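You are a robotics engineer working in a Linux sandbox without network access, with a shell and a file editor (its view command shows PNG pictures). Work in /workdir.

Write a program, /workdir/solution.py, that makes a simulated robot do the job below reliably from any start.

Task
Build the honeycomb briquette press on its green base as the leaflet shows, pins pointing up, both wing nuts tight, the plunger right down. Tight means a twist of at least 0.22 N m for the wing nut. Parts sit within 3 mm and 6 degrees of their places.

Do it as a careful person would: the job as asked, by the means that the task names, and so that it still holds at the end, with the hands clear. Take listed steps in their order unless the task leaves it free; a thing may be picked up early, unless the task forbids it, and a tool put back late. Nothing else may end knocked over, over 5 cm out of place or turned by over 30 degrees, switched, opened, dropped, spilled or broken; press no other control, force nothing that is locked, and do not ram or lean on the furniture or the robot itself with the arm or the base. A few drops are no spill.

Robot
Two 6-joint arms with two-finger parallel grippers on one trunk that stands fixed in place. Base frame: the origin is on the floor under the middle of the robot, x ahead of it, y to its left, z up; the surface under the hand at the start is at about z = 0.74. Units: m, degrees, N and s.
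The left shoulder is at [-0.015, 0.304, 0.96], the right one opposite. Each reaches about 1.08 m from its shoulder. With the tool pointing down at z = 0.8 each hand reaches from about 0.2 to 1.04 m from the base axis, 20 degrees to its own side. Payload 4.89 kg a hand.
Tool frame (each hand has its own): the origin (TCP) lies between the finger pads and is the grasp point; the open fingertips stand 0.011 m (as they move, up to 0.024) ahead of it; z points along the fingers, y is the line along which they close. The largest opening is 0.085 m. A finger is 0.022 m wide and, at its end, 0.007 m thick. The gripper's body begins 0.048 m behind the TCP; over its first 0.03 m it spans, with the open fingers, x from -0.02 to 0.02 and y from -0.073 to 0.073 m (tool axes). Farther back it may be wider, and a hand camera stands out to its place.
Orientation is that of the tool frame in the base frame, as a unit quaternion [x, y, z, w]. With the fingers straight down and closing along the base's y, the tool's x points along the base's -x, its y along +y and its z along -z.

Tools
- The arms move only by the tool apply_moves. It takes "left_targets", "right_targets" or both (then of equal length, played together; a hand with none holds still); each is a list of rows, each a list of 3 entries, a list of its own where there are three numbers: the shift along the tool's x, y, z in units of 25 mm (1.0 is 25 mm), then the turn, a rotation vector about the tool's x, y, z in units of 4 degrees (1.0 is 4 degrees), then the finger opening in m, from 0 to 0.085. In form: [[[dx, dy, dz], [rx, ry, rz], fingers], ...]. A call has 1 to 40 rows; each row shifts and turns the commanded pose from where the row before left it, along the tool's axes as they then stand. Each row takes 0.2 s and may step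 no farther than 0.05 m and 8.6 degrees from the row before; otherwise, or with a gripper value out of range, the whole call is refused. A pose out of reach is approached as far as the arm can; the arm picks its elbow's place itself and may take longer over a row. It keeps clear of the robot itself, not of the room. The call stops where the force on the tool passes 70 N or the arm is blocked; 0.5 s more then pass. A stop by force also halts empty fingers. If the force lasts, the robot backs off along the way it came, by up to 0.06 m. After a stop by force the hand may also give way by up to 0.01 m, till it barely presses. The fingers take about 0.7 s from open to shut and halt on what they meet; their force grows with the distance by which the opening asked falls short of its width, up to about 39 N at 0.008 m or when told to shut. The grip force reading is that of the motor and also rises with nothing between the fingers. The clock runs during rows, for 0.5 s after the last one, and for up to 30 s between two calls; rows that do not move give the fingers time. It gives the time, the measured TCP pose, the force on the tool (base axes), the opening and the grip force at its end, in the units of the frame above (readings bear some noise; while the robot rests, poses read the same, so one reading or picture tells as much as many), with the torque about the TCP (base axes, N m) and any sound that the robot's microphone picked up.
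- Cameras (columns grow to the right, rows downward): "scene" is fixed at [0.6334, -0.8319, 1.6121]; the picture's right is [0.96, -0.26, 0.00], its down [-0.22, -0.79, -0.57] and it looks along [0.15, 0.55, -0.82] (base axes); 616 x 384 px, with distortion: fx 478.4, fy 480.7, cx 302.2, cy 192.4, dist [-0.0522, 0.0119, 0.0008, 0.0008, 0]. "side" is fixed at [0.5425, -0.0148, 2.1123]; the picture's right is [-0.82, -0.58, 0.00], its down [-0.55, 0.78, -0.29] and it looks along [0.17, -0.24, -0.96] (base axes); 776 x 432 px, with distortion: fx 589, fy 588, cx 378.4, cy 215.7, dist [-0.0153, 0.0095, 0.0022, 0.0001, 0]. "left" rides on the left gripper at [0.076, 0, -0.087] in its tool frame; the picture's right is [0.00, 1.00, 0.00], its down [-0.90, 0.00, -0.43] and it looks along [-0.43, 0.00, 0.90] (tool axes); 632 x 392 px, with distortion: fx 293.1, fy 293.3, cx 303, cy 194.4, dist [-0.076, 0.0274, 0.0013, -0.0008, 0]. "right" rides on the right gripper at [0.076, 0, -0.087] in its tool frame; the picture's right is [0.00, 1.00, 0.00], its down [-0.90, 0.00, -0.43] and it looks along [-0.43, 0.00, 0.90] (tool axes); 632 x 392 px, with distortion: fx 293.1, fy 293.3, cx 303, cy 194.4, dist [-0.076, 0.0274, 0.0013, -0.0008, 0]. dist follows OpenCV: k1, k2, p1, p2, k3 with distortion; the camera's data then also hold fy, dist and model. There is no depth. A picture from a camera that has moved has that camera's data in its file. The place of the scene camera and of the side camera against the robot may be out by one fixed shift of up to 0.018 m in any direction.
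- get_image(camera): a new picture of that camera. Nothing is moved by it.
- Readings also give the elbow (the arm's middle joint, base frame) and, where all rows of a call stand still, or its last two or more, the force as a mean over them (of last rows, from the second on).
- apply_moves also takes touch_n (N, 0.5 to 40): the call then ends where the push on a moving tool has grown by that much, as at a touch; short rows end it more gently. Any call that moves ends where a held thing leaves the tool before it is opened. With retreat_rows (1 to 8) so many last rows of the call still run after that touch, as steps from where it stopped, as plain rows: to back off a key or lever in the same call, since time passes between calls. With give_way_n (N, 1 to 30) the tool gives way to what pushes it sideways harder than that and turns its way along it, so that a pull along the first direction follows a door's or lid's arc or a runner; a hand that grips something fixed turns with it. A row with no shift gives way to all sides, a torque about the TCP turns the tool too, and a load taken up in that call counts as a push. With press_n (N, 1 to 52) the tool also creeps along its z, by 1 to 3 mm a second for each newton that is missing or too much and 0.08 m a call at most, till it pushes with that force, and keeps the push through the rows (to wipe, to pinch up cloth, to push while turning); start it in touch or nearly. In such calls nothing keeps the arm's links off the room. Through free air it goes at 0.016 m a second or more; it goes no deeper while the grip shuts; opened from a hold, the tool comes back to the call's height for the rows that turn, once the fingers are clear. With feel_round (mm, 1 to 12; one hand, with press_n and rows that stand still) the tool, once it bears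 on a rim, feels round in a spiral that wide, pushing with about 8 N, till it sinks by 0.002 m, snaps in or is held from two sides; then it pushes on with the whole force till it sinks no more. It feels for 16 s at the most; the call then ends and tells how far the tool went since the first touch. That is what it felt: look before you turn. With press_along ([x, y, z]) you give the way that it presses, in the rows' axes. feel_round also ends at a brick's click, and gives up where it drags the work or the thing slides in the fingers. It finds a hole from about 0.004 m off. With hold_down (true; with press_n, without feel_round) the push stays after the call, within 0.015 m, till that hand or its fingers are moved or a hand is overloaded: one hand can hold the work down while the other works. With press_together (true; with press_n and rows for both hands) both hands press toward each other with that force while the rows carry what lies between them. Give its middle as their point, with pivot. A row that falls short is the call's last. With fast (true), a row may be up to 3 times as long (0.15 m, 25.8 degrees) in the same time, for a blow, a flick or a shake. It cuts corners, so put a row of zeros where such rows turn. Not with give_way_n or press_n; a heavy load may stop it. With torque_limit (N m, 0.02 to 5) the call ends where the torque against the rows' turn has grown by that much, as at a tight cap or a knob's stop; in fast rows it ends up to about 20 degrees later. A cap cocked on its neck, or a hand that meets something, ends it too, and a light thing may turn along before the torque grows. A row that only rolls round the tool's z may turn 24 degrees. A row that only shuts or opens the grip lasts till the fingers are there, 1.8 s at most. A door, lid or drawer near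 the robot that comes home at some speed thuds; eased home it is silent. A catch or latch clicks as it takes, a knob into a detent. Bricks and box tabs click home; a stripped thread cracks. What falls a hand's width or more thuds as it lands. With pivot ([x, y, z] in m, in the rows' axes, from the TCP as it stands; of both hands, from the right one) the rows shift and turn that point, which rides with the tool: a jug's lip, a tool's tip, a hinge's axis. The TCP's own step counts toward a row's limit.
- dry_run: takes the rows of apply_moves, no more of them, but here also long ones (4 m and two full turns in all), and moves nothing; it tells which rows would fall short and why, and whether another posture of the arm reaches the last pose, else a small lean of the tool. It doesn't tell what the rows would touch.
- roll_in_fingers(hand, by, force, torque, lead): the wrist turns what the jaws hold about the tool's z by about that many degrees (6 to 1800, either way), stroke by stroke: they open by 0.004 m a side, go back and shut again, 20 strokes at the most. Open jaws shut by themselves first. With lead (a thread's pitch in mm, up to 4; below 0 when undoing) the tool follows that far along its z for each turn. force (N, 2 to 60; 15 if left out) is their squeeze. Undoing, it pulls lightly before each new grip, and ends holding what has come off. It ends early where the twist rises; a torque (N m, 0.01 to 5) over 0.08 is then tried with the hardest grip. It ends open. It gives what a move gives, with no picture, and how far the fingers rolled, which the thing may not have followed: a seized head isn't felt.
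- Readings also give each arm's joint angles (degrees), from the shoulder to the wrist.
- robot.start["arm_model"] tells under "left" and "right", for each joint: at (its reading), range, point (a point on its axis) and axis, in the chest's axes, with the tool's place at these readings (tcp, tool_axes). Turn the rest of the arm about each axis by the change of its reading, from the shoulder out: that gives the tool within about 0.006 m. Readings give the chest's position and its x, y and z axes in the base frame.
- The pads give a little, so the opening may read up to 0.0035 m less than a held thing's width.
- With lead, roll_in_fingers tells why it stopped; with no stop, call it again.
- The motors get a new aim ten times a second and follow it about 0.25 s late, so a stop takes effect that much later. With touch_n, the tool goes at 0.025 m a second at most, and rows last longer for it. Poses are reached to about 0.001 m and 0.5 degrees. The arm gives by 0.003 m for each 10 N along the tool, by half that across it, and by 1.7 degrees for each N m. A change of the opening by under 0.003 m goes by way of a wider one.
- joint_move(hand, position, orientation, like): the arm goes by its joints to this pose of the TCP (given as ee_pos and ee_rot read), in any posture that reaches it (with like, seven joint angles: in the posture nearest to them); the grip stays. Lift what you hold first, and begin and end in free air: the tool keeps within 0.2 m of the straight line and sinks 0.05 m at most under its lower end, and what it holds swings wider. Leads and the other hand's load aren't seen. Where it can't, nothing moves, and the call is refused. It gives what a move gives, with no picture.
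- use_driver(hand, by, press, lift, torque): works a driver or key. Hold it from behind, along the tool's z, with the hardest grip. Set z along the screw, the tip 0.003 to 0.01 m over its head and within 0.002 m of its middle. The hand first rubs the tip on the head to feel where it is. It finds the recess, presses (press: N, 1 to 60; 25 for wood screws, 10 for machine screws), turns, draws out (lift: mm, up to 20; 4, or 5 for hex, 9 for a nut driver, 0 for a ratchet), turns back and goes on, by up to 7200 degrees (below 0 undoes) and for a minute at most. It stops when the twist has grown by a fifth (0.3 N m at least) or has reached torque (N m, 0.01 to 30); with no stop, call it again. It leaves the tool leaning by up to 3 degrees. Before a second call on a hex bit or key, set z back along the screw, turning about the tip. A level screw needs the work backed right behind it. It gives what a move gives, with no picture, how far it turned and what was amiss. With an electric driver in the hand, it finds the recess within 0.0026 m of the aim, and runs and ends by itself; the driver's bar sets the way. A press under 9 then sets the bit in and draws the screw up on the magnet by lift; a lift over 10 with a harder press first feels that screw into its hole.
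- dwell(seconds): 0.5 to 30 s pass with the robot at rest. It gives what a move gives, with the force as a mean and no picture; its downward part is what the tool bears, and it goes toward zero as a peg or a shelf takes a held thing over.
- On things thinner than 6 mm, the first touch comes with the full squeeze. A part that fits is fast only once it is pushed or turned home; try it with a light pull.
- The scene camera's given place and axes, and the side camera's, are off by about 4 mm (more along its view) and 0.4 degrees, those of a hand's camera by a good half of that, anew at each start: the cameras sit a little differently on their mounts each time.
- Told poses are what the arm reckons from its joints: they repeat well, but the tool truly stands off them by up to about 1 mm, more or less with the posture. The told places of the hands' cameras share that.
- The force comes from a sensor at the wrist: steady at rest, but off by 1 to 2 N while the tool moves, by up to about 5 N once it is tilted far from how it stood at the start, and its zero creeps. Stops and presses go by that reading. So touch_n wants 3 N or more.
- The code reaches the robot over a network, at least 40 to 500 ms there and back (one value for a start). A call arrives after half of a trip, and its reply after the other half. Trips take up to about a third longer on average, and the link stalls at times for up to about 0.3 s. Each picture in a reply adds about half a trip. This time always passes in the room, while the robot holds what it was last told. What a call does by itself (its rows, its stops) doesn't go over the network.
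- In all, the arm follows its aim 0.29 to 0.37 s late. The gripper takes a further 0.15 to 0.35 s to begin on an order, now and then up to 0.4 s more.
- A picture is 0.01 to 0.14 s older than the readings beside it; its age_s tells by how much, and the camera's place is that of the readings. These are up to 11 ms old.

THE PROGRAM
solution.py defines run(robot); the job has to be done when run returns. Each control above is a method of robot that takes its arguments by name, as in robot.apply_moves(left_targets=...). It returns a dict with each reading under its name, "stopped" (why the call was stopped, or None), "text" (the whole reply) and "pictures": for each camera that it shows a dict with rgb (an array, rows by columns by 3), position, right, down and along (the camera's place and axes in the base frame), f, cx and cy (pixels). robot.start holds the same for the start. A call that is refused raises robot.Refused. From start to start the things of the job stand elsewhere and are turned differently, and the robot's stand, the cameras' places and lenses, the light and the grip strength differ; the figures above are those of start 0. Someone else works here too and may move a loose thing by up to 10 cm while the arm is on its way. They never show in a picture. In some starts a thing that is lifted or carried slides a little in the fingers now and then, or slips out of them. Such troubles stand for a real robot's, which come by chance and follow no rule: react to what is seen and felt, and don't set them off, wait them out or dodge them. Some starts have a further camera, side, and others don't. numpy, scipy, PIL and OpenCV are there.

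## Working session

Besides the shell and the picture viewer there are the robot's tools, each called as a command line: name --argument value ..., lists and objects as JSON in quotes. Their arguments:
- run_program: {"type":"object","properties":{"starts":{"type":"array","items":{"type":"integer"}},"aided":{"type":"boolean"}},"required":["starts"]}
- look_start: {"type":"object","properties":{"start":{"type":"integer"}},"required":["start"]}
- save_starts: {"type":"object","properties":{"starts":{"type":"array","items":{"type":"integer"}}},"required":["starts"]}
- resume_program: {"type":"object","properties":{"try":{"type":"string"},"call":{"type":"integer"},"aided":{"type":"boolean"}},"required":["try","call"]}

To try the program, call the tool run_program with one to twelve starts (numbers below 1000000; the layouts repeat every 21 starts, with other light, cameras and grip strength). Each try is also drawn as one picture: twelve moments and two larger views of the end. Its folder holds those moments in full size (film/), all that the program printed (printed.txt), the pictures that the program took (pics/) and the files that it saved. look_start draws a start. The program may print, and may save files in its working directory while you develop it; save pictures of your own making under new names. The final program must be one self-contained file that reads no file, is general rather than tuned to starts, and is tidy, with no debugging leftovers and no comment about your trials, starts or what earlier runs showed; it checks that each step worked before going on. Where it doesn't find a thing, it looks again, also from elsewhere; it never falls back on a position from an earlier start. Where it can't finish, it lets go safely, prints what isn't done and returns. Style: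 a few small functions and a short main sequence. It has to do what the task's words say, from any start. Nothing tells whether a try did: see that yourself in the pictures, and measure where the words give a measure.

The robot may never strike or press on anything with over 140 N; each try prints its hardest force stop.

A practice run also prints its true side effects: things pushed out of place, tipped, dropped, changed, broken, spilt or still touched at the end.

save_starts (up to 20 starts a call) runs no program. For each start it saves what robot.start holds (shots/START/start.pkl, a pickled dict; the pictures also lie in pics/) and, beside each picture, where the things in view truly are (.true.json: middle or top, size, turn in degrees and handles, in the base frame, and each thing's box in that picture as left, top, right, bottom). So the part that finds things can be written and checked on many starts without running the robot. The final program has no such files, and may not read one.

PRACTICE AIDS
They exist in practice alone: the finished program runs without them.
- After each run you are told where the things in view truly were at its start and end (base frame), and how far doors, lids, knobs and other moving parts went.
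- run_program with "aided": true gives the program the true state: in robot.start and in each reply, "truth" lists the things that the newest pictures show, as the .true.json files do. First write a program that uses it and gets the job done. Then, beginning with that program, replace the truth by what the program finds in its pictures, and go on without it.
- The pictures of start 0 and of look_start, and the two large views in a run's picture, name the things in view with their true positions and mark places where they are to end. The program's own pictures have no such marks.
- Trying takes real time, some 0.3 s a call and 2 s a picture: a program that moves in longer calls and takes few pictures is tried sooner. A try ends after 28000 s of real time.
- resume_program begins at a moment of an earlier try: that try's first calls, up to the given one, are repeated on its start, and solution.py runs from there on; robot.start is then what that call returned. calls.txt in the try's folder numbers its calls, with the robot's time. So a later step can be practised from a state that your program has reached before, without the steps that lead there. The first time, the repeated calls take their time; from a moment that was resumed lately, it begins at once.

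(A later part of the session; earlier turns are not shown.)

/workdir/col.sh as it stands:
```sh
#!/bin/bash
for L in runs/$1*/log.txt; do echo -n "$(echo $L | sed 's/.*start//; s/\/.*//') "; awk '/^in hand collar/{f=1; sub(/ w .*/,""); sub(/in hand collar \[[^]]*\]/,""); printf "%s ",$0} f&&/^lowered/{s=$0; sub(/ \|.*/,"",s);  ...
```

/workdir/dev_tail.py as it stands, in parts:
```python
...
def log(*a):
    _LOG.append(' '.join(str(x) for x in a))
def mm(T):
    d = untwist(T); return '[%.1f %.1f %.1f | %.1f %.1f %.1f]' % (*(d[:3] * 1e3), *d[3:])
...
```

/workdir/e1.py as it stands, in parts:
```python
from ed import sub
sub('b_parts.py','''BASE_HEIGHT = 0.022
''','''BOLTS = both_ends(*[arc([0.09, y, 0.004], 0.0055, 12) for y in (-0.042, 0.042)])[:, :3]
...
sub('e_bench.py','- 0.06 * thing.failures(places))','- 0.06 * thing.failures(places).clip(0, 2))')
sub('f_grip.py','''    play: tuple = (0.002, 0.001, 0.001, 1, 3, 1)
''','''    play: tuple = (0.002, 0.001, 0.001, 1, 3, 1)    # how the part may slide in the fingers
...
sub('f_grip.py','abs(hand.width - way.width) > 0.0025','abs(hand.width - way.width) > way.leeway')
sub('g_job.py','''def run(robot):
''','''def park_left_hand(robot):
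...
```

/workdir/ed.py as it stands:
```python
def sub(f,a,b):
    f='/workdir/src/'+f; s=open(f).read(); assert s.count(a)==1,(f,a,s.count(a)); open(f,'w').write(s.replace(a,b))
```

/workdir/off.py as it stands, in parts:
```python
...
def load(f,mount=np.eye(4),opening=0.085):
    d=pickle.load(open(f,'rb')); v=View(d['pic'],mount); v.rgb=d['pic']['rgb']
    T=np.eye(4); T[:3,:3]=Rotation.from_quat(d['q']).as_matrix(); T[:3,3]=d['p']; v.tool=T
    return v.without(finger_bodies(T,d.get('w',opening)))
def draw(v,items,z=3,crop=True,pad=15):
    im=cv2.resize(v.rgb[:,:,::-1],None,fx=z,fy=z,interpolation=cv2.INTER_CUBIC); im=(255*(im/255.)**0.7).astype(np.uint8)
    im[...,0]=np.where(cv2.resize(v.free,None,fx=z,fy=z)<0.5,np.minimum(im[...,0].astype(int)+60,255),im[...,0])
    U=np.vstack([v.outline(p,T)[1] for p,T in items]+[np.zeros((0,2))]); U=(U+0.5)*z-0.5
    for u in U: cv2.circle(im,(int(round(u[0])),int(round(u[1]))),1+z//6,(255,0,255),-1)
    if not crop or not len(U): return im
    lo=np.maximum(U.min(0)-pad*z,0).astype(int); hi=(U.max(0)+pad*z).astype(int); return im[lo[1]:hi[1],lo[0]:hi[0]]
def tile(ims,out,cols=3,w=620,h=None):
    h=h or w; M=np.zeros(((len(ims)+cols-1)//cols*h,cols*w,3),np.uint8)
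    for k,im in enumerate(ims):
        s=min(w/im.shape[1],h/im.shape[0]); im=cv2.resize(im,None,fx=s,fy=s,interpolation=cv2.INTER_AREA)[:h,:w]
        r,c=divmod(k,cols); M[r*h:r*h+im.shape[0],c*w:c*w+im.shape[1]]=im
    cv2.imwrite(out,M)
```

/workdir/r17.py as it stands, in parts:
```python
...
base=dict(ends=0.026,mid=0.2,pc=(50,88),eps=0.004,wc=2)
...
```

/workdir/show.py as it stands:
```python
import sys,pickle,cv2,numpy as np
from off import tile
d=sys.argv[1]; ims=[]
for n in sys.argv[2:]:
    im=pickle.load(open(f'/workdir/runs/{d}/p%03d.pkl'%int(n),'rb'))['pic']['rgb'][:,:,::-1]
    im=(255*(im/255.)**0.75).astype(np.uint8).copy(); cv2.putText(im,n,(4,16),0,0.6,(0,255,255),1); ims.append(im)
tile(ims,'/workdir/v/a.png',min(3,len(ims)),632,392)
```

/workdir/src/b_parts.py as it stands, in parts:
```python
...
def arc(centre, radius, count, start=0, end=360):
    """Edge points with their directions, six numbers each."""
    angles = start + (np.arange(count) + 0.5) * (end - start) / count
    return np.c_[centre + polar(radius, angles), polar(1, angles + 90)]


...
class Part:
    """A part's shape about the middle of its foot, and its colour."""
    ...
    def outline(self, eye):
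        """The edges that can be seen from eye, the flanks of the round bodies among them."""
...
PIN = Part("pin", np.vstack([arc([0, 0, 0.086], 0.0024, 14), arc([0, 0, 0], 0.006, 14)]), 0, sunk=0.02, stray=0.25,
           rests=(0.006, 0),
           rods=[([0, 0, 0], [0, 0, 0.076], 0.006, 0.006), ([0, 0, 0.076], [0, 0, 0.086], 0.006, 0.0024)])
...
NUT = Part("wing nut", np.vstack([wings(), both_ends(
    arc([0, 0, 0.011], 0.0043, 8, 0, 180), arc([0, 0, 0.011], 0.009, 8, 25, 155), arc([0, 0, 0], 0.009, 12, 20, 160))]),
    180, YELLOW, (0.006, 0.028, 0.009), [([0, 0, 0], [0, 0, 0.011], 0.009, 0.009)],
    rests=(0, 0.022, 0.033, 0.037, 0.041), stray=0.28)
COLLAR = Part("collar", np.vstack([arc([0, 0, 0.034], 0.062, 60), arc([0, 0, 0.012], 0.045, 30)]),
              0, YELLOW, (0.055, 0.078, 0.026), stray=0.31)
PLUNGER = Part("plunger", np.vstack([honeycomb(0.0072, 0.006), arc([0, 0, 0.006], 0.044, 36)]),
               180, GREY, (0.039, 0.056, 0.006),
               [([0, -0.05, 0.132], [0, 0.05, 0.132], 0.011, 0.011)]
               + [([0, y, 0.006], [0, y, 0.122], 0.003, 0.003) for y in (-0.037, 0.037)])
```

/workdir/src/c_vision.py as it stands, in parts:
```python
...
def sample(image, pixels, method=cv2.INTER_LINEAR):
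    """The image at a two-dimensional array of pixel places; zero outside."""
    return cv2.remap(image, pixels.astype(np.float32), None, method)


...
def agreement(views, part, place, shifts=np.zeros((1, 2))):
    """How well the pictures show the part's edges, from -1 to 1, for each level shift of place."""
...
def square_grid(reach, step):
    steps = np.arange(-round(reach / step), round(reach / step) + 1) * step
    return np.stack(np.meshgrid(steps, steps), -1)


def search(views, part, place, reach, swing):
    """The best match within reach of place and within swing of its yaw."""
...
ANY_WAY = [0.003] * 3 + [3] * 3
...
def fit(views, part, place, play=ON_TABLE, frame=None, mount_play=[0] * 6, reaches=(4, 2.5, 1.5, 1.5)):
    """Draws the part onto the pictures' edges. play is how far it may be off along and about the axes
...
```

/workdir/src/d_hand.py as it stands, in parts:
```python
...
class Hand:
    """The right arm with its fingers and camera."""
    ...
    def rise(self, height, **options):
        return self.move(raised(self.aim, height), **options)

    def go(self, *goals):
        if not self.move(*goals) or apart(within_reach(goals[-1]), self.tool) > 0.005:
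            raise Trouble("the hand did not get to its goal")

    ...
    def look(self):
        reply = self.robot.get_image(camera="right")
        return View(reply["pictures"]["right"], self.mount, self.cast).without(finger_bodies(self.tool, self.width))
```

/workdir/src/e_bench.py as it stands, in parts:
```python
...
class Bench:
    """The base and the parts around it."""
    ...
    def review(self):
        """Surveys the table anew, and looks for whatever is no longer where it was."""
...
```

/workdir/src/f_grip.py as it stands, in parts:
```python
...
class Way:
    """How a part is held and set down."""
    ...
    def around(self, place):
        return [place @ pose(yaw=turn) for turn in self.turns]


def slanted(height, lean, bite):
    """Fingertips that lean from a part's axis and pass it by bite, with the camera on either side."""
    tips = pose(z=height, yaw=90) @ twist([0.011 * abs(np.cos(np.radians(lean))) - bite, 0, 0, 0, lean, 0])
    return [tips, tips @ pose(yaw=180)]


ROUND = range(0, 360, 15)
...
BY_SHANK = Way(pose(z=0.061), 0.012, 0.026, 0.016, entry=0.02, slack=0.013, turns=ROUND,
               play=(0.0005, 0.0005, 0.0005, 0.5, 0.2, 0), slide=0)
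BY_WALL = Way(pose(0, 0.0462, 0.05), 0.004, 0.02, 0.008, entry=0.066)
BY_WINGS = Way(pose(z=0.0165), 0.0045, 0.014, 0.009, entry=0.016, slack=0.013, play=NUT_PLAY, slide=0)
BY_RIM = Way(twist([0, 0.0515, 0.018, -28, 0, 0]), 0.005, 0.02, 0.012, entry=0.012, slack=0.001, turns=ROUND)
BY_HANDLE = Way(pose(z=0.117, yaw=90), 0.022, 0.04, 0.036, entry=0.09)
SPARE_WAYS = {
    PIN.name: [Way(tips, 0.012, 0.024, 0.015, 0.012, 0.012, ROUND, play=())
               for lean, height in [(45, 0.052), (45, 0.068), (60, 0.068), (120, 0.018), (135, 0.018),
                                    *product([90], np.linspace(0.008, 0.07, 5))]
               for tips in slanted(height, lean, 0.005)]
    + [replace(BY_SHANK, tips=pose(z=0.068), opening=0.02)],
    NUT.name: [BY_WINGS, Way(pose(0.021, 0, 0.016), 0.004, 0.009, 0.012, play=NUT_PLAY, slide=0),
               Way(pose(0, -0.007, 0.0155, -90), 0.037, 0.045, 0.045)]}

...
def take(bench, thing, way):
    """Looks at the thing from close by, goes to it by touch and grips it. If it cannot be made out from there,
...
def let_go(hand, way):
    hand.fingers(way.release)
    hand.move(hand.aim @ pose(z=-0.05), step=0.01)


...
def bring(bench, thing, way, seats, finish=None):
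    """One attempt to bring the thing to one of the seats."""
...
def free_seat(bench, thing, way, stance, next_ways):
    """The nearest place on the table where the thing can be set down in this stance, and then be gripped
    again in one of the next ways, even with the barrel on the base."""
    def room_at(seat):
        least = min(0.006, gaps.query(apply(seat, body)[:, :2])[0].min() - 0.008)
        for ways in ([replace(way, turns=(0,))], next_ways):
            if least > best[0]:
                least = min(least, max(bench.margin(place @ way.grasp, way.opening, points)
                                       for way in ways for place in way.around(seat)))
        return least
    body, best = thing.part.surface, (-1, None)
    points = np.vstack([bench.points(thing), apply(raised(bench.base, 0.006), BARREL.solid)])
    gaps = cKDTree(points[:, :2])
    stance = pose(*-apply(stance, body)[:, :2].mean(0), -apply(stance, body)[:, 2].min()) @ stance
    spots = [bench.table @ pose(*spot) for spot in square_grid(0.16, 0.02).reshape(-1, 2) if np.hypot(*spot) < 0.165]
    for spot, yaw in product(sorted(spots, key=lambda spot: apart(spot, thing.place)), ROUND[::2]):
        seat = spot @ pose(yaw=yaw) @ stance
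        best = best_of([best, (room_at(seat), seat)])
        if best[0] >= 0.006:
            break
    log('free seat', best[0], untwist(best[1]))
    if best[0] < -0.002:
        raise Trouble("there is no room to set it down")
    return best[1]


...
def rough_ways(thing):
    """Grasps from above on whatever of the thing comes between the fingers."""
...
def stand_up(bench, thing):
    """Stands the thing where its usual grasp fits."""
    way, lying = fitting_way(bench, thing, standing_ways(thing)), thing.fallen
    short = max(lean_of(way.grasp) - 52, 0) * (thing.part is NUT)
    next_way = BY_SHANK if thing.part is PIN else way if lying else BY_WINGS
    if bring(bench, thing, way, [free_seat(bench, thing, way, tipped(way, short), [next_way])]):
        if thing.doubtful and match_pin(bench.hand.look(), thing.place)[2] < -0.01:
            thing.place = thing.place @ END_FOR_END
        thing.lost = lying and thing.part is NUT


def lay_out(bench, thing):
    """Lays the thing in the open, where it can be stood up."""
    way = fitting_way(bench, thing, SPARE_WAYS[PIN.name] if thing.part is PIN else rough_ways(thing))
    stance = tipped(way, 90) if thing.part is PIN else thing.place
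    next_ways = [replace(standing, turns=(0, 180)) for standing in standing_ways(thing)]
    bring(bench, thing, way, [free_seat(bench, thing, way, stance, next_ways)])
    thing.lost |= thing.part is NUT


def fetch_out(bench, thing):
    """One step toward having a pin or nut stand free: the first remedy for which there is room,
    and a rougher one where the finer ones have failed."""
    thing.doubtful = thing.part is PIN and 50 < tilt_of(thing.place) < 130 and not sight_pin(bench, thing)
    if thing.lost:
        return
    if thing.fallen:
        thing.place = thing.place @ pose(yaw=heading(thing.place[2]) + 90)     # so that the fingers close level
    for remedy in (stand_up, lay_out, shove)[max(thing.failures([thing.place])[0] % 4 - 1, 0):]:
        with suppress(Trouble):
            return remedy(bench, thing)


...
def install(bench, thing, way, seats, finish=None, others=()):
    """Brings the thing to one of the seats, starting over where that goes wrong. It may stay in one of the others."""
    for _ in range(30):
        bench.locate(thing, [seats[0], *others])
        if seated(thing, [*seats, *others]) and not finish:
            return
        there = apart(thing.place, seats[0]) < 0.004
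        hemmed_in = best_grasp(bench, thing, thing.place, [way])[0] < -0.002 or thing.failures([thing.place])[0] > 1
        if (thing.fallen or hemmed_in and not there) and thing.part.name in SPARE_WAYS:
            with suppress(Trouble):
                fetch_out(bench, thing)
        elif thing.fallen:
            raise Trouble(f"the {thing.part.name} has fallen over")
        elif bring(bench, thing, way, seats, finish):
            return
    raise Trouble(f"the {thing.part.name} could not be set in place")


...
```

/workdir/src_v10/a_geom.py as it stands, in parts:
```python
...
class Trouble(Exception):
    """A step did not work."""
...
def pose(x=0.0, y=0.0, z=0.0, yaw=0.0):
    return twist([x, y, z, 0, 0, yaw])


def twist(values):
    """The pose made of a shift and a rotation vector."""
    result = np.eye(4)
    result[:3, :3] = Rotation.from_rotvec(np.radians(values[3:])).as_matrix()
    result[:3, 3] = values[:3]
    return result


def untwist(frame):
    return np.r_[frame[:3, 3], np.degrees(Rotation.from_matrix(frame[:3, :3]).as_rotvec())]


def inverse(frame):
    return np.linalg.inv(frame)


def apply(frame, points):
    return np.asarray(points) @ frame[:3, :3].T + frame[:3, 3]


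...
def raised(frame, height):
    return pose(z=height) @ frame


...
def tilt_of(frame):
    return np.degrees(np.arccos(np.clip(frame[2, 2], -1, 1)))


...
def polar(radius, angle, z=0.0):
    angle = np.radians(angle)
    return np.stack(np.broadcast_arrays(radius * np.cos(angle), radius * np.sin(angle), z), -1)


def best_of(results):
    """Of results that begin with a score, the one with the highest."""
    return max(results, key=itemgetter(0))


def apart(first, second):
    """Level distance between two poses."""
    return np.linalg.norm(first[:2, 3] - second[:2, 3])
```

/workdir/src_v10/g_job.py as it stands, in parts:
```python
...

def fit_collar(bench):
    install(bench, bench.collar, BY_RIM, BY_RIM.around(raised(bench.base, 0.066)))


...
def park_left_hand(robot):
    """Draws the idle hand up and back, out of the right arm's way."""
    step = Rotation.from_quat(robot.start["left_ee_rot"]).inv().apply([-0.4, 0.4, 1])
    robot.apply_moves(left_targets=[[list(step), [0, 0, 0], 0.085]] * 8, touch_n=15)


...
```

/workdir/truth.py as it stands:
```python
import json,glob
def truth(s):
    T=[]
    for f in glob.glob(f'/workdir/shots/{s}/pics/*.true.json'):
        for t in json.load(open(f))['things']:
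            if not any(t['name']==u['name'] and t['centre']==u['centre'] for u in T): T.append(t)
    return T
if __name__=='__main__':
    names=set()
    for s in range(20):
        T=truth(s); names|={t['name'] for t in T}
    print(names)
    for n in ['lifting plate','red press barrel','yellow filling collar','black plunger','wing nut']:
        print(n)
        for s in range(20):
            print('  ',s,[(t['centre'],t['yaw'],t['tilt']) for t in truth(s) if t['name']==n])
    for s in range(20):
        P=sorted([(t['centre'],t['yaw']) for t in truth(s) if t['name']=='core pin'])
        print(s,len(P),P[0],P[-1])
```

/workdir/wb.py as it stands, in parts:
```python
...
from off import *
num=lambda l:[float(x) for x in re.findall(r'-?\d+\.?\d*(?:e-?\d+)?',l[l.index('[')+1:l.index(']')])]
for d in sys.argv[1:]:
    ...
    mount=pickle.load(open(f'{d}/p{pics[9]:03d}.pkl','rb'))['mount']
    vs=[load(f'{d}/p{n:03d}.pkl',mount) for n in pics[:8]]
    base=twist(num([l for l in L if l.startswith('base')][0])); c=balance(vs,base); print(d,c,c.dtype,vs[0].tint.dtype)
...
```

```bash
cd /workdir && L=runs/032_start51/log.txt; n=$(grep -n "^plunger gap" $L | head -1 | cut -d: -f1); tail -n +$n $L | cut -c1-190 | head -40; tail -n +$n $L | grep -vE "^  #" | tail -4 | cut -c1-200; P=$(grep picture $L | tail -8 | sed 's/[^0-9]//g'); python3 show.py 032_start51 $(echo $P | cut -d' ' -f1,2,3,4,6,8); cat x7.py x7a.py
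cat > cf.py <<'E'
import re,glob
from off import *
num=lambda l:[float(x) for x in re.findall(r'-?\d+\.?\d*(?:e-?\d+)?',l[l.index('[')+1:l.index(']')])]
for d in ['runs/032_start54','runs/031_start54','runs/031_start51','runs/031_start52','runs/031_start57','runs/029_start33','runs/032_start57']:
    L=open(d+'/log.txt').read().split('\n'); i=[k for k,l in enumerate(L) if l.startswith('placed collar')][0]
    n=int(L[i-1].split('#')[1].split()[0]); f=f'{d}/p{n:03d}.pkl'; v=load(f,pickle.load(open(f,'rb'))['mount'])
    seat=twist(num([l for l in L if l.startswith('easiest collar')][0])); rng=np.random.default_rng(0)
    R=[fit([v],COLLAR,seat@twist(rng.normal(0,[.001,.001,.002,1,1,0])),ANY_WAY) for _ in range(40)]
    s,T=best_of((agreement([v],COLLAR,T)[0],T) for T in R); u=untwist(inverse(seat)@T); print(d,round(s,2),(u[:3]*1e3).round(1),u[3:].round(1))
E
OMP_NUM_THREADS=1 python3 cf.py
```

```text
plunger gap 0.006953452954232858
take plunger [   0.802    -0.5533    0.74     -0.       -0.     -151.668 ] margin 0.0150 lean 0 way [ 0.     0.     0.117  0.     0.    90.   ]
  #226 apply 11  t561.3 [0.8022, -0.5537, 0.9225] F [0.1, -0.5, 0.6] T [0.07, 0.01, 0.01] w 0.04 0.0 q6 41.0 
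  #227 apply 2  t562.5 [0.8021, -0.5536, 0.9184] F [0.1, -0.3, 0.4] T [0.03, 0.01, 0.0] w 0.04 0.0 q6 41.5 
  #228 apply 2  t563.7 [0.8019, -0.5537, 0.9141] F [0.0, -0.6, 0.3] T [0.08, 0.0, 0.0] w 0.04 0.1 q6 41.5 
  #229 apply 2  t564.9 [0.8021, -0.5536, 0.9107] F [-0.1, -0.3, 0.4] T [0.05, -0.02, 0.01] w 0.04 0.1 q6 41.5 
  #230 picture
relook plunger [0.6415] [-0.2 -0.4 0.0 | 0.0 0.0 0.4]
  #231 apply 9 {'touch_n': 8} t567.7 [0.8022, -0.5538, 0.8805] F [0.2, -0.8, 0.3] T [0.12, 0.02, 0.0] w 0.04 0.0 q6 41.0 
  #232 apply 2  t569.4 [0.8022, -0.5537, 0.8805] F [-0.7, -0.9, 1.3] T [0.06, 0.02, -0.02] w 0.0215 43.2 q6 41.0 
easiest plunger [   0.638    -0.4536    0.74     -0.       -0.     -155.6046] margin 0.0150
  #233 apply 5  t571.2 [0.8022, -0.5537, 0.8958] F [-0.2, -0.6, -4.0] T [0.08, -0.04, 0.0] w 0.0215 43.6 q6 41.0 
route plunger foot 0.846 14
  #234 apply 19  t573.8 [0.742, -0.5385, 0.9858] F [0.2, -0.6, 0.1] T [0.08, 0.02, 0.01] w 0.0 35.3 q6 42.0 stopped in row 10 (right hand): the held thing left the tool; the commanded pose i
TROUBLE plunger it slipped out of the fingers
LOST plunger [   0.7409   -0.538     0.8453   -0.4446    0.0006 -152.7858]
  #235 apply 2  t575.6 [0.7425, -0.5384, 0.9862] F [-0.2, -0.4, 0.4] T [0.05, -0.04, 0.0] w 0.036 0.0 q6 42.0 
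  #236 apply 6  t577.6 [0.742, -0.5381, 1.0361] F [0.1, -0.6, -0.1] T [0.07, 0.02, 0.0] w 0.036 0.0 q6 42.0 
  #237 apply 11  t581.4 [0.8413, -0.402, 1.0124] F [-0.1, -0.2, 0.2] T [0.02, -0.01, 0.01] w 0.0848 0.1 q6 36.3 
  #238 picture
  #239 apply 17  t585.8 [0.7855, -0.4026, 1.0128] F [0.2, -0.4, 0.3] T [0.07, 0.03, 0.01] w 0.0848 0.1 q6 125.8 
  #240 picture
  #241 apply 7  t588.2 [0.8138, -0.374, 1.0121] F [-0.2, -0.6, 0.6] T [0.09, -0.05, 0.01] w 0.0848 0.1 q6 128.3 
  #242 picture
  #243 apply 17  t592.7 [0.8137, -0.3738, 1.0122] F [0.1, -0.7, 0.4] T [0.1, 0.01, 0.0] w 0.0848 0.1 q6 38.2 
  #244 picture
  #245 apply 17  t597.1 [0.8144, -0.3734, 1.0126] F [0.4, -0.6, 0.1] T [0.08, 0.04, 0.01] w 0.0848 0.1 q6 -51.7 
  #246 picture
  #247 apply 17  t601.5 [0.8139, -0.3743, 1.0126] F [-0.1, -0.4, 0.4] T [0.05, -0.02, 0.0] w 0.0848 0.0 q6 -141.8 
  #248 picture
  #249 apply 7  t603.9 [0.7849, -0.3465, 1.0127] F [0.1, 0.2, 0.2] T [-0.03, -0.01, 0.0] w 0.0848 0.1 q6 -139.8 
  #250 picture
  #251 apply 17  t608.3 [0.842, -0.3461, 1.0112] F [-0.1, -0.3, 0.3] T [0.04, -0.02, 0.0] w 0.0848 0.0 q6 -49.6 
  #252 picture
spot plunger [ 0.23 -0.06] 0.55 [  0.8418  -0.5067   0.785  -10.425  104.5642  10.2197] tilt 105 -> [  0.8418  -0.5067   0.785  -10.425  104.5642  10.2197]
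GIVE UP the plunger has fallen over
  #253 apply 5  t627.7 [0.8417, -0.3457, 1.1114] F [-0.2, -0.4, -0.2] T [0.03, -0.02, 0.0] w 0.0848 0.1 q6 -49.6 
TROUBLE plunger it slipped out of the fingers
LOST plunger [   0.7409   -0.538     0.8453   -0.4446    0.0006 -152.7858]
spot plunger [ 0.23 -0.06] 0.55 [  0.8418  -0.5067   0.785  -10.425  104.5642  10.2197] tilt 105 -> [  0.8418  -0.5067   0.785  -10.425  104.5642  10.2197]
GIVE UP the plunger has fallen over


# ---- experiment: let go mid-carry
_set_down, _N, _R = set_down, {}, []
def set_down(bench, thing, way, seats):
    hand = bench.hand
    if not _R: _R.append(np.random.default_rng(SEED + int(abs(hand.robot.start['left_ee_pos'][1]) * 1e6 + bench.base[0, 3] * 1e7)))
    key = thing.part.name
    if seats[0] is thing.place or apart(seats[0], bench.base) > 0.09 or seats[0][2, 3] < bench.table[2, 3] + 0.005: return _set_down(bench, thing, way, seats)
    _N[key] = _N.get(key, -1) + 1
    if _N[key] not in DROPS.get(key, ()): return _set_down(bench, thing, way, seats)
    share = _R[0].uniform(*SHARE)
    seat = bench.easiest(thing, seats, inverse(thing.grip), way.release)
    hand.rise(0.015, step=0.005)
    path = [hand.aim]
    path += through(path + bench.route(thing, raised(seat, way.entry + 0.016) @ inverse(thing.grip)), 0.03)
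    k = int(share * (len(path) - 1))
    path = path + path[-1:] * 4
    steps = [untwist(inverse(a) @ b) for a, b in zip(path, path[1:])]
    rows = [[list(s[:3] / 0.025), list(s[3:] / 4), 0 if i < k - 1 else way.width + 0.012] for i, s in enumerate(steps)][:k + 4]
    hand.note(hand.robot.apply_moves(right_targets=rows[:40])); hand.aim = hand.tool; hand.held = 0
    log('DROPPED', key, '%.2f' % share, untwist(hand.tool @ thing.grip))
    raise Trouble('dropped on purpose')
SEED = 1
SHARE = (0.72, 0.95)
DROPS = {'wing nut': (0, 2, 3)}
runs/032_start54 0.86 [ 0.5 -1.7  1.4] [-3.8 -2.9 -0.1]
runs/031_start54 0.81 [-0.4 -1.4  1.1] [-4.1 -3.1 -0.1]
runs/031_start51 0.77 [ 1.4 -0.3  0.5] [-5.   0.4 -0. ]
runs/031_start52 0.86 [ 0.2 -0.8  1.8] [-5.4 -0.2 -0.1]
runs/031_start57 0.86 [ 0.5 -2.   1.5] [-5.  -2.  -0.1]
runs/029_start33 0.76 [0.7 0.2 5.4] [-2.9 -1.1 -0. ]
runs/032_start57 0.87 [ 0.3 -0.8 -2. ] [ 0.6 -0.1  0. ]
```

View /workdir/v/a.png

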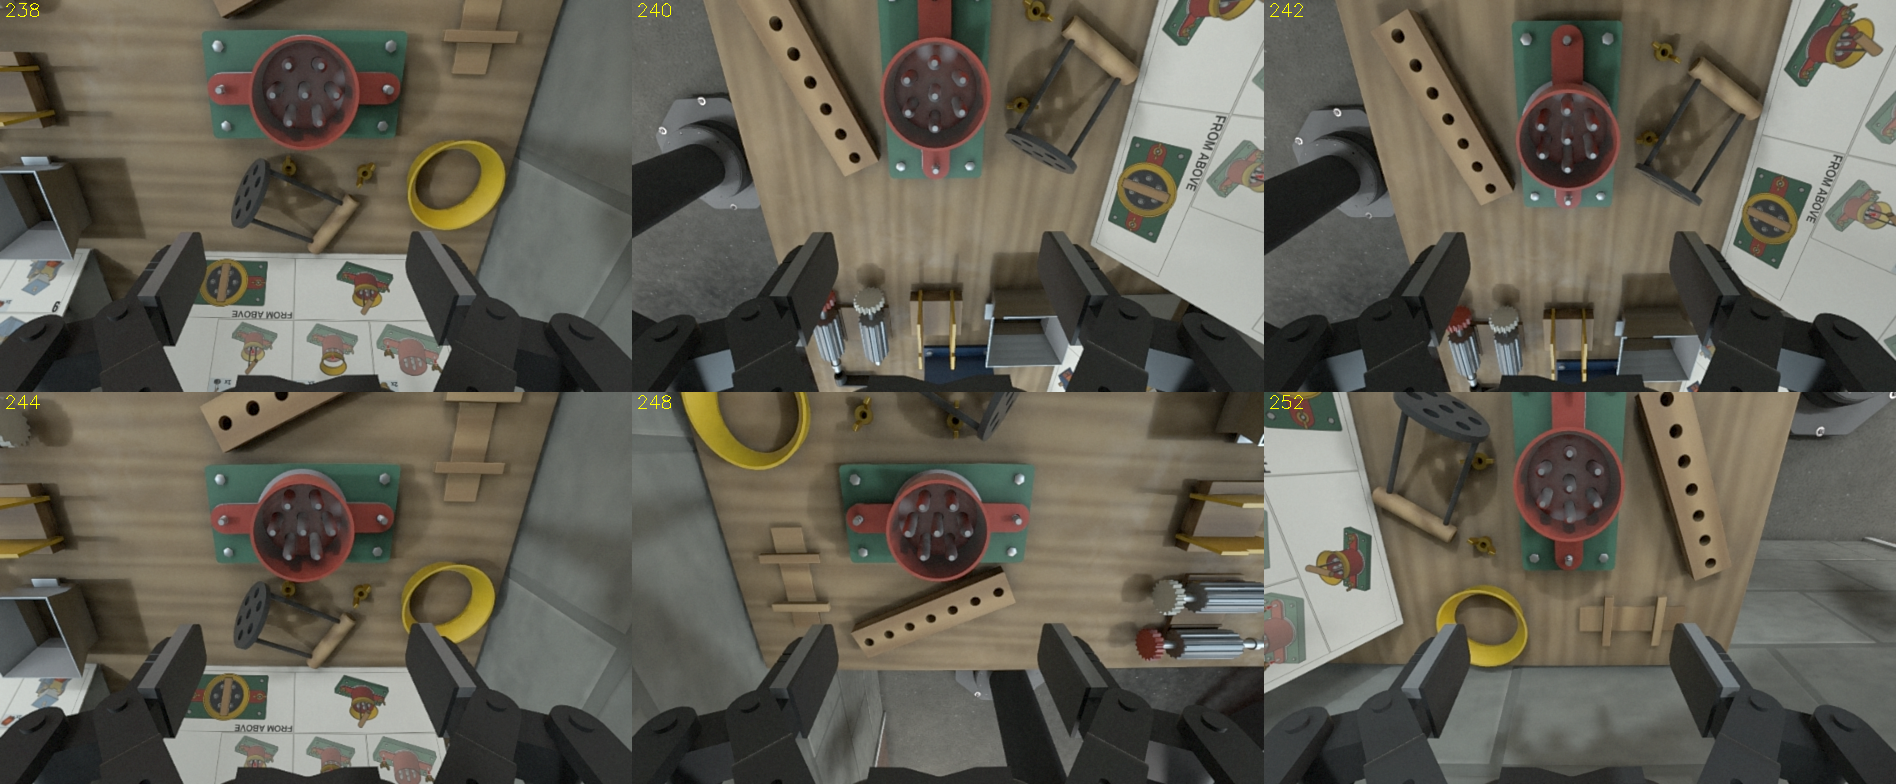

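```bash
cd /workdir && cat > cg.py <<'E'
import re,glob
from off import *
num=lambda l:[float(x) for x in re.findall(r'-?\d+\.?\d*(?:e-?\d+)?',l[l.index('[')+1:l.index(']')])]
ims=[]
for d in ['runs/032_start57','runs/031_start58']:
    L=open(d+'/log.txt').read().split('\n')
    seat=twist(num([l for l in L if l.startswith('easiest collar')][0]))
    for key in ('relook collar','in hand collar','placed collar'):
        i=[k for k,l in enumerate(L) if l.startswith(key)][0]
        n=int(L[i-1].split('#')[1].split()[0]); f=f'{d}/p{n:03d}.pkl'; v=load(f,pickle.load(open(f,'rb'))['mount'])
        T=twist(num([l for l in L if l.startswith('take collar')][0])) if key[0]=='r' else seat if key[0]=='p' else v.tool@twist([float(x) for x in L[i].split('grip [')[1][:-1].split(',')])
        ims.append(draw(v,[(COLLAR,T)],z=3))
tile(ims,'v/a.png',3,640,520)
E
OMP_NUM_THREADS=1 python3 cg.py; python3 - <<'E'
import sys; sys.path.insert(0,'/workdir')
from truth import truth
print([t for t in truth(0) if 'collar' in t['name']][0])
E
```

```text
{'name': 'yellow filling collar', 'centre': [1.022, -0.346, 0.757], 'size': [0.124, 0.124, 0.034], 'yaw': -137.0, 'tilt': 0, 'foot_top_z': [0.74, 0.774], 'box': [272, 135, 322, 182]}
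```

View /workdir/v/a.png

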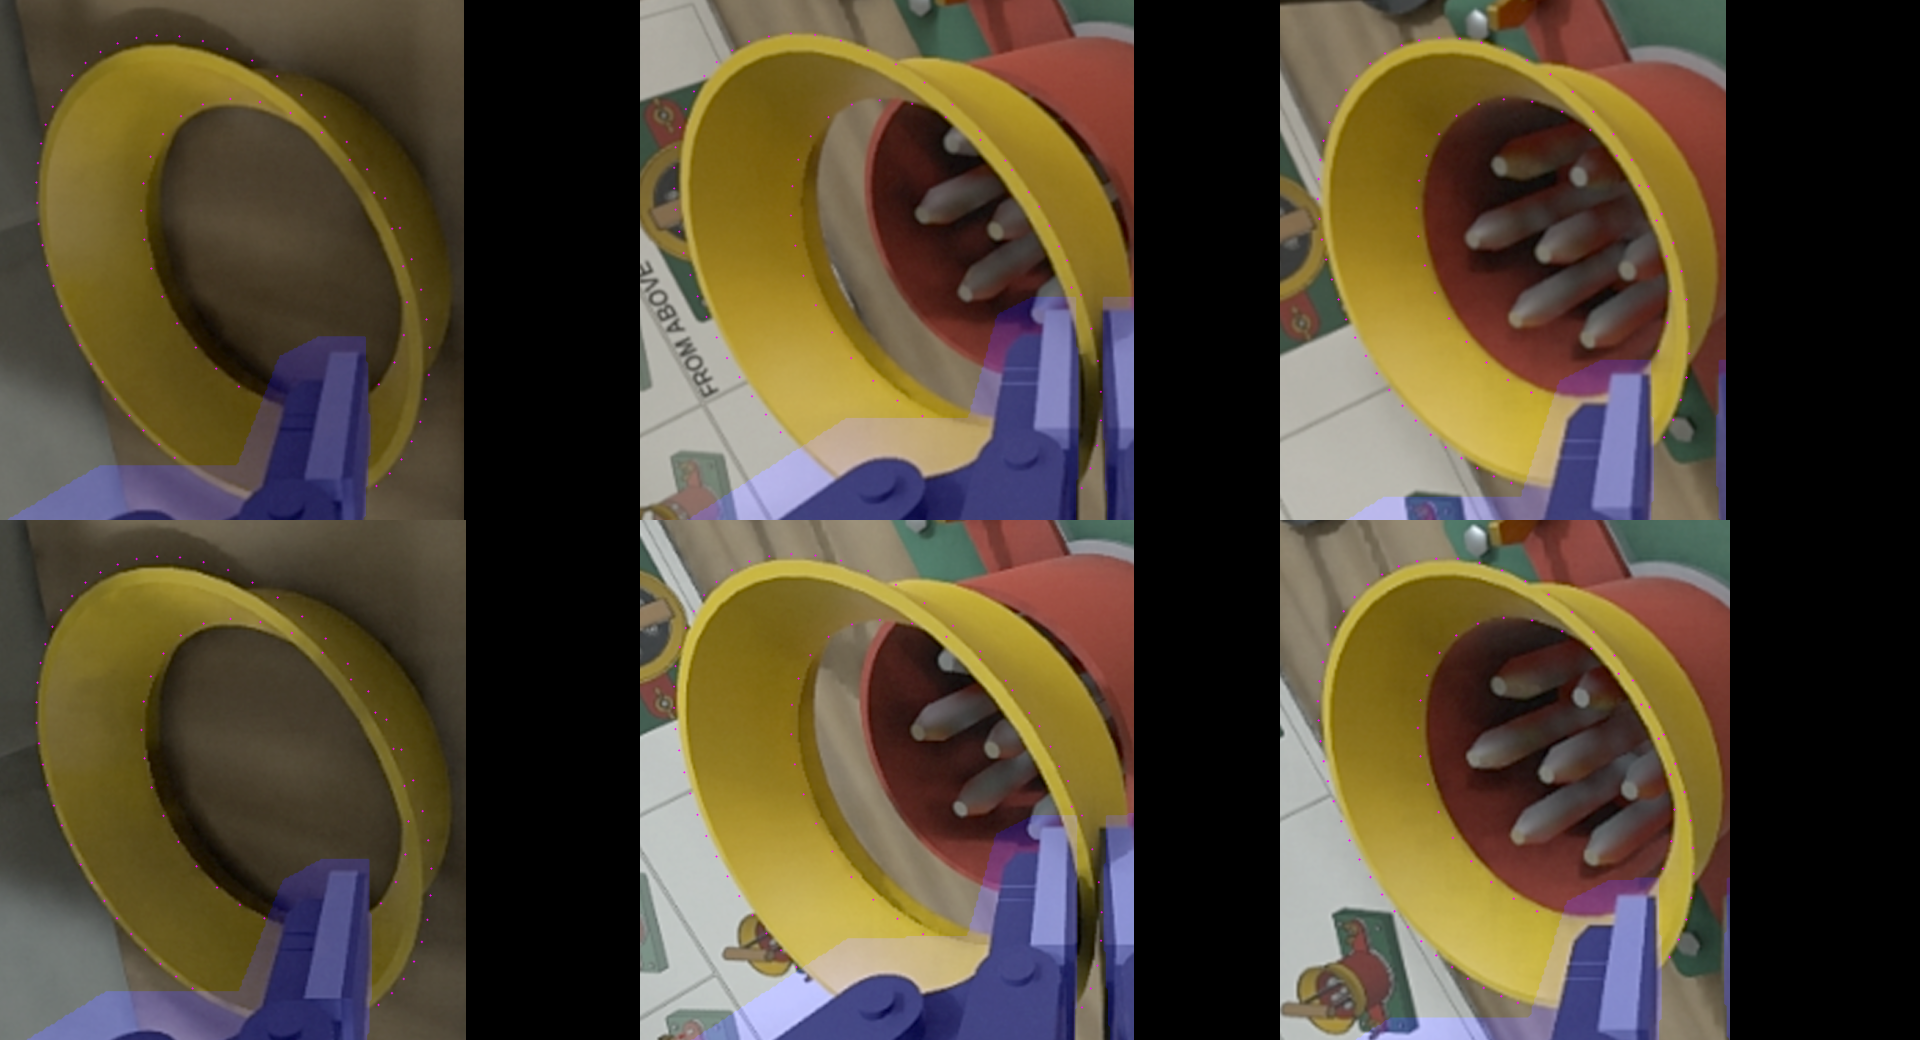

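```bash
cd /workdir && cat > ch.py <<'E'
import re,glob
from off import *
num=lambda l:[float(x) for x in re.findall(r'-?\d+\.?\d*(?:e-?\d+)?',l[l.index('[')+1:l.index(']')])]
sets=[]
for d in sorted(glob.glob('runs/03[01]*')):
    L=open(d+'/log.txt').read().split('\n')
    pl=[l for l in L if l.startswith('placed collar')]
    if not pl or any('TROUBLE collar' in l for l in L): continue
    def pic(key):
        i=[k for k,l in enumerate(L) if l.startswith(key)][0]
        n=int(L[i-1].split('#')[1].split()[0]); f=f'{d}/p{n:03d}.pkl'; return load(f,pickle.load(open(f,'rb'))['mount'])
    v=pic('relook collar'); pics=[int(l.split('#')[1].split()[0]) for l in L if l.endswith('picture')][:8]
    sets.append(([load(f'{d}/p{n:03d}.pkl',v.mount) for n in pics],v,twist(num([l for l in L if l.startswith('take collar')][0])),
       pic('placed collar') if num(pl[0])[0]>0.8 else None,twist(num([l for l in L if l.startswith('easiest collar')][0]))))
print(len(sets))
def table(views_places,R,Z,name):
    S=np.zeros((len(Z),len(R)))
    for i,z in enumerate(Z):
        for j,r in enumerate(R):
            p=Part('c',arc([0,0,z],r,90),0); t=[]
            for v,T in views_places:
                _,px,nm=v.outline(p,T)
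                if len(px)<10: continue
                a,b=(np.log(sample(v.light,(px+s*nm)[None],cv2.INTER_CUBIC)[0].clip(0)+0.004) for s in (-0.5,0.5)); t.append(np.linalg.norm(a-b,axis=1).clip(0,0.6).mean())
            S[i,j]=np.mean(t)
    print(name); print('     ',' '.join('%5.1f'%(r*1e3) for r in R))
    for z,s in zip(Z,S): print('%5.1f'%(z*1e3),' '.join('%5.2f'%x for x in s))
VP=[(s[1],s[2]) for s in sets]+[(s[3],s[4]) for s in sets if s[3]]+[(v,s[2]) for s in sets[:8] for v in s[0]]
table(VP,np.arange(0.058,0.0636,0.0005),np.arange(0.030,0.0356,0.0005),'top')
table(VP,np.arange(0.0435,0.0476,0.0005),np.arange(0.008,0.0156,0.001),'throat')
pickle.dump(sets,open('/tmp/sets.pkl','wb')) if 0 else None
E
OMP_NUM_THREADS=1 python3 ch.py
```

```text
20
top
       58.0  58.5  59.0  59.5  60.0  60.5  61.0  61.5  62.0  62.5  63.0  63.5
 30.0  0.21  0.23  0.25  0.27  0.28  0.28  0.29  0.30  0.30  0.30  0.30  0.29
 30.5  0.22  0.23  0.25  0.28  0.30  0.31  0.31  0.32  0.32  0.32  0.31  0.31
 31.0  0.23  0.24  0.25  0.28  0.31  0.33  0.34  0.35  0.35  0.34  0.33  0.32
 31.5  0.25  0.26  0.26  0.29  0.32  0.36  0.37  0.38  0.38  0.37  0.36  0.33
 32.0  0.28  0.28  0.28  0.30  0.33  0.37  0.40  0.41  0.41  0.40  0.37  0.34
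 32.5  0.31  0.31  0.31  0.30  0.33  0.38  0.42  0.45  0.44  0.41  0.37  0.33
 33.0  0.34  0.35  0.33  0.32  0.34  0.38  0.43  0.47  0.46  0.42  0.37  0.33
 33.5  0.36  0.38  0.37  0.35  0.35  0.38  0.43  0.47  0.47  0.43  0.38  0.32
 34.0  0.38  0.40  0.40  0.38  0.36  0.37  0.42  0.46  0.46  0.43  0.38  0.31
 34.5  0.39  0.42  0.43  0.42  0.38  0.37  0.40  0.44  0.45  0.42  0.37  0.30
 35.0  0.40  0.44  0.45  0.43  0.40  0.37  0.38  0.41  0.42  0.40  0.36  0.30
 35.5  0.40  0.44  0.46  0.45  0.41  0.37  0.35  0.37  0.39  0.38  0.35  0.29
throat
       43.5  44.0  44.5  45.0  45.5  46.0  46.5  47.0  47.5
  8.0  0.36  0.37  0.38  0.38  0.36  0.35  0.33  0.31  0.28
  9.0  0.38  0.41  0.42  0.42  0.39  0.36  0.32  0.27  0.24
 10.0  0.42  0.44  0.45  0.43  0.39  0.33  0.27  0.23  0.21
 11.0  0.45  0.45  0.44  0.40  0.35  0.30  0.24  0.20  0.18
 12.0  0.42  0.41  0.40  0.36  0.32  0.27  0.23  0.19  0.18
 13.0  0.35  0.35  0.35  0.34  0.31  0.27  0.23  0.19  0.17
 14.0  0.30  0.30  0.31  0.32  0.31  0.28  0.25  0.20  0.17
 15.0  0.27  0.28  0.28  0.30  0.30  0.29  0.26  0.23  0.19
```

```bash
cd /workdir && cat > ci.py <<'E'
exec(open('ch.py').read().split('def table')[0])
from dataclasses import replace
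V={'A':COLLAR.edges,
'B':np.vstack([arc([0,0,0.034],0.062,60),arc([0,0,0.010],0.045,30)]),
'C':np.vstack([arc([0,0,0.0335],0.0617,60),arc([0,0,0.010],0.045,30)]),
'D':np.vstack([arc([0,0,0.0335],0.0617,60),arc([0,0,0.010],0.0447,30)]),
'E':np.vstack([arc([0,0,0.034],0.0617,60),arc([0,0,0.034],0.0588,60),arc([0,0,0.010],0.0447,30)]),
'F':np.vstack([arc([0,0,0.033],0.0617,60),arc([0,0,0.010],0.0447,30)]),
}
def u(a,b): x=untwist(inverse(a)@b); return np.r_[x[:3]*1e3,x[3:5]]
for k,e in V.items():
    p=replace(COLLAR,edges=e); P=[];R=[];S=[]
    for sv,v,T,pv,seat in sets:
        T=fit(sv,p,T); r=fit([v],p,search([v],p,T,0.003,3)); R.append(np.r_[u(T,r)[:2],agreement([v],p,r),agreement(sv,p,T)])
        if pv: r=fit([pv],p,seat,ANY_WAY); P.append(np.r_[u(seat,r),agreement([pv],p,r)])
    print(k,'relook',np.mean(R,0).round(2),np.std(R,0).round(2)[:2],'placed',np.mean(P,0).round(2),np.std(P,0).round(2))
E
OMP_NUM_THREADS=1 python3 ci.py
```

```text
20
A relook [ 2.32 -0.19  0.76  0.86] [0.47 0.71] placed [ 0.79 -0.96 -1.94  0.1  -0.02  0.85] [0.38 0.36 0.23 0.13 0.1  0.01]
B relook [ 2.23 -0.21  0.83  0.87] [0.46 0.66] placed [ 0.9  -1.39 -2.16 -0.13 -0.08  0.87] [0.39 0.42 0.26 0.12 0.08 0.02]
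C relook [ 1.76 -0.39  0.87  0.88] [0.46 0.49] placed [ 0.45 -0.64 -1.07 -0.03 -0.01  0.87] [0.38 0.41 0.24 0.11 0.11 0.02]
D relook [ 1.7  -0.35  0.87  0.88] [0.46 0.46] placed [ 0.48 -0.72 -1.08 -0.09 -0.03  0.87] [0.38 0.4  0.28 0.12 0.11 0.02]
E relook [ 1.33 -0.22  0.81  0.88] [0.52 0.57] placed [ 0.7  -0.97 -1.71 -0.15 -0.1   0.86] [0.38 0.4  0.36 0.14 0.1  0.02]
F relook [ 1.76 -0.55  0.87  0.88] [0.47 0.51] placed [ 0.41 -0.55 -0.52  0.03  0.02  0.87] [0.39 0.41 0.23 0.11 0.09 0.02]
```

```bash
cd /workdir && cat > cj.py <<'E'
exec(open('ch.py').read().split('def table')[0])
from dataclasses import replace
from truth import truth
def u(a,b): x=untwist(inverse(a)@b); return np.r_[x[:3]*1e3,x[3:5]]
C=np.array([[t['centre'] for t in truth(s) if 'collar' in t['name']][0] for s in range(20) if any('collar' in t['name'] for t in truth(s))])
for rt,zt,rh,zh in [(0.0617,0.033,0.0447,0.010),(0.0612,0.034,0.0447,0.010),(0.0612,0.0335,0.0447,0.010),(0.0612,0.033,0.0447,0.010),(0.0608,0.034,0.0447,0.010),(0.0617,0.0325,0.0447,0.010),(0.0614,0.033,0.045,0.010)]:
    p=replace(COLLAR,edges=np.vstack([arc([0,0,zt],rt,60),arc([0,0,zh],rh,30)])); P=[];R=[];S=[]
    for sv,v,T,pv,seat in sets:
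        T=fit(sv,p,T); r=fit([v],p,search([v],p,T,0.003,3)); c=C[np.linalg.norm(C[:,:2]-T[:2,3],axis=1).argmin()]
        t=T.copy(); t[:2,3]=c[:2]
        if apart(t,T)<0.004: R.append(np.r_[u(t,T)[:2],u(t,r)[:2],agreement([v],p,r),agreement(sv,p,T)])
        if pv: r=fit([pv],p,seat,ANY_WAY); P.append(np.r_[u(seat,r),agreement([pv],p,r)])
    print(rt,zt,rh,'survey/relook',np.mean(R,0).round(2),'placed',np.mean(P,0).round(2))
E
OMP_NUM_THREADS=1 python3 cj.py
```

```text
20
0.0617 0.033 0.0447 survey/relook [-0.77 -0.59  0.97 -1.14  0.87  0.88] placed [ 0.41 -0.55 -0.52  0.03  0.02  0.87]
0.0612 0.034 0.0447 survey/relook [-0.35  0.15  0.33 -0.19  0.87  0.88] placed [ 0.03 -0.04 -0.65 -0.05 -0.06  0.86]
0.0612 0.0335 0.0447 survey/relook [-0.38 -0.14  0.44 -0.55  0.88  0.88] placed [-0.1   0.28 -0.07 -0.02  0.04  0.87]
0.0612 0.033 0.0447 survey/relook [-0.4  -0.42  0.52 -0.88  0.87  0.88] placed [-0.14  0.34  0.37 -0.05 -0.01  0.86]
0.0608 0.034 0.0447 survey/relook [-0.06  0.33 -0.04  0.01  0.86  0.88] placed [-0.2   0.15 -0.05  0.48 -0.    0.85]
0.0617 0.0325 0.0447 survey/relook [-0.75 -0.84  1.05 -1.53  0.87  0.88] placed [ 0.42 -0.5   0.01  0.05  0.01  0.86]
0.0614 0.033 0.045 survey/relook [-0.56 -0.48  0.72 -1.01  0.87  0.88] placed [ 0.13 -0.06 -0.03 -0.03 -0.03  0.86]
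```

```bash
cd /workdir && rm -rf src_v10 && cp -r src src_v10 && python3 - <<'E'
from ed import sub
sub('b_parts.py','arc([0, 0, 0.034], 0.062, 60), arc([0, 0, 0.012], 0.045, 30)','arc([0, 0, 0.034], 0.0611, 60), arc([0, 0, 0.01], 0.0447, 30)')
sub('g_job.py','''def fit_collar(bench):
    install(bench, bench.collar, BY_RIM, BY_RIM.around(raised(bench.base, 0.066)))
''','''def cocked(hand, collar):
    """Sees whether the collar hangs with one side on the barrel's rim."""
    views = [hand.look()]
    guesses = [collar.place] + [collar.place @ twist([0, 0, 0.004, *lean]) for lean in polar(5, np.array(ROUND))]
    place = max((fit(views, COLLAR, guess, ANY_WAY) for guess in guesses),
                key=lambda place: agreement(views, COLLAR, place)[0])
    log('cocked', agreement(views, COLLAR, place), mm(inverse(collar.place) @ place))
    return tilt_of(place) > 2


def fit_collar(bench):
    seats = BY_RIM.around(raised(bench.base, 0.066))
    for _ in range(6):
        install(bench, bench.collar, BY_RIM, seats)
        if not cocked(bench.hand, bench.collar):
            return
        bring(bench, bench.collar, BY_RIM, seats)
    raise Trouble("the collar does not go right down")
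''')
sub('f_grip.py','''               Way(pose(0, -0.007, 0.0155, -90), 0.037, 0.045, 0.045)]}''','''               Way(pose(0, -0.007, 0.0155, -90), 0.037, 0.045, 0.045)],
    PLUNGER.name: [Way(pose(yaw=90) @ tips, 0.079, 0.085, 0.085, 0.012, 0.012, play=(), leeway=0.004)
                   for height, lean in product((0.035, 0.055, 0.075), (45, 52, 60, 90, 104))
                   for tips in slanted(height, lean, 0.009)]}''')
sub('f_grip.py','''        least = min(0.006, gaps.query(apply(seat, body)[:, :2])[0].min() - 0.008)
''','''        aside = abs(apply(inverse(bench.table) @ seat, body)[:, 1]).max()
        least = min(0.006, gaps.query(apply(seat, body)[:, :2])[0].min() - 0.008, 0.195 - aside)
''')
sub('f_grip.py','''    spots = [bench.table @ pose(*spot) for spot in square_grid(0.16, 0.02).reshape(-1, 2) if np.hypot(*spot) < 0.165]
''','''    reach = 0.225 if thing.part is PLUNGER else 0.165
    spots = [bench.table @ pose(*spot) for spot in square_grid(reach, 0.02).reshape(-1, 2) if np.hypot(*spot) < reach]
''')
sub('f_grip.py','''    next_way = BY_SHANK if thing.part is PIN else way if lying else BY_WINGS
''','''    next_way = {PIN.name: BY_SHANK, NUT.name: way if lying else BY_WINGS, PLUNGER.name: BY_HANDLE}[thing.part.name]
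''')
sub('f_grip.py','''SPARE_WAYS[PIN.name] if thing.part is PIN else rough_ways(thing))''','''rough_ways(thing) if thing.part is NUT else SPARE_WAYS[thing.part.name])''')
sub('f_grip.py','''    thing.lost |= thing.part is NUT
''','''    thing.lost |= thing.part is not PIN
''')
sub('f_grip.py','''"""One step toward having a pin or nut stand free''','''"""One step toward having the thing stand free''')
sub('f_grip.py','''    if thing.fallen:
        thing.place = thing.place @ pose(yaw=heading''','''    if thing.fallen and thing.part is not PLUNGER:
        thing.place = thing.place @ pose(yaw=heading''')
sub('f_grip.py','''        if (thing.fallen or hemmed_in and not there) and thing.part.name in SPARE_WAYS:
''','''        if thing.part.name in SPARE_WAYS and (thing.fallen or hemmed_in and not there and thing.part is not PLUNGER):
''')
E
cat > x10.py <<'E'


# ---- experiment: topple the plunger, then have it stood up again
def run(robot):
    hand = Hand(robot); park_left_hand(robot); bench = Bench(hand)
    rng = np.random.default_rng(SEED + int(abs(robot.start['left_ee_pos'][1]) * 1e6 + bench.base[0, 3] * 1e7))
    p = bench.plunger; home = p.place
    try:
        vacated = bench.barrel.place
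        install(bench, bench.barrel, BY_WALL, BY_WALL.around(bench.base))
        bench.review()
        for k in range(ROUNDS):
            take(bench, p, BY_HANDLE)
            hand.rise(0.015, step=0.005)
            goal = bench.base @ pose(rng.uniform(-0.17, -0.08), rng.uniform(-0.1, 0.1), 0.1)
            tool = raised(hand.aim, goal[2, 3] - (hand.aim @ p.grip)[2, 3])
            hand.go(tool); tool = tool.copy(); tool[:2, 3] = goal[:2, 3]; hand.go(tool)
            hand.go(tool @ twist([0, 0, 0, rng.uniform(-12, 12), rng.choice([-25, 25]), 0]))
            p.place, p.grip, p.lost = hand.tool @ p.grip, None, True
            log('DROPPED', untwist(p.place)); let_go(hand, BY_HANDLE)
            install(bench, p, BY_HANDLE, BY_HANDLE.around(pose(*home[:3, 3], 45)))
            log('DONE', k)
    except Trouble as t:
        log('GIVE UP', t); print('stopped', t)
    hand.rise(0.1)
SEED, ROUNDS = 1, 2
E
./mk.sh x10.py
```

```text
(no output)
```

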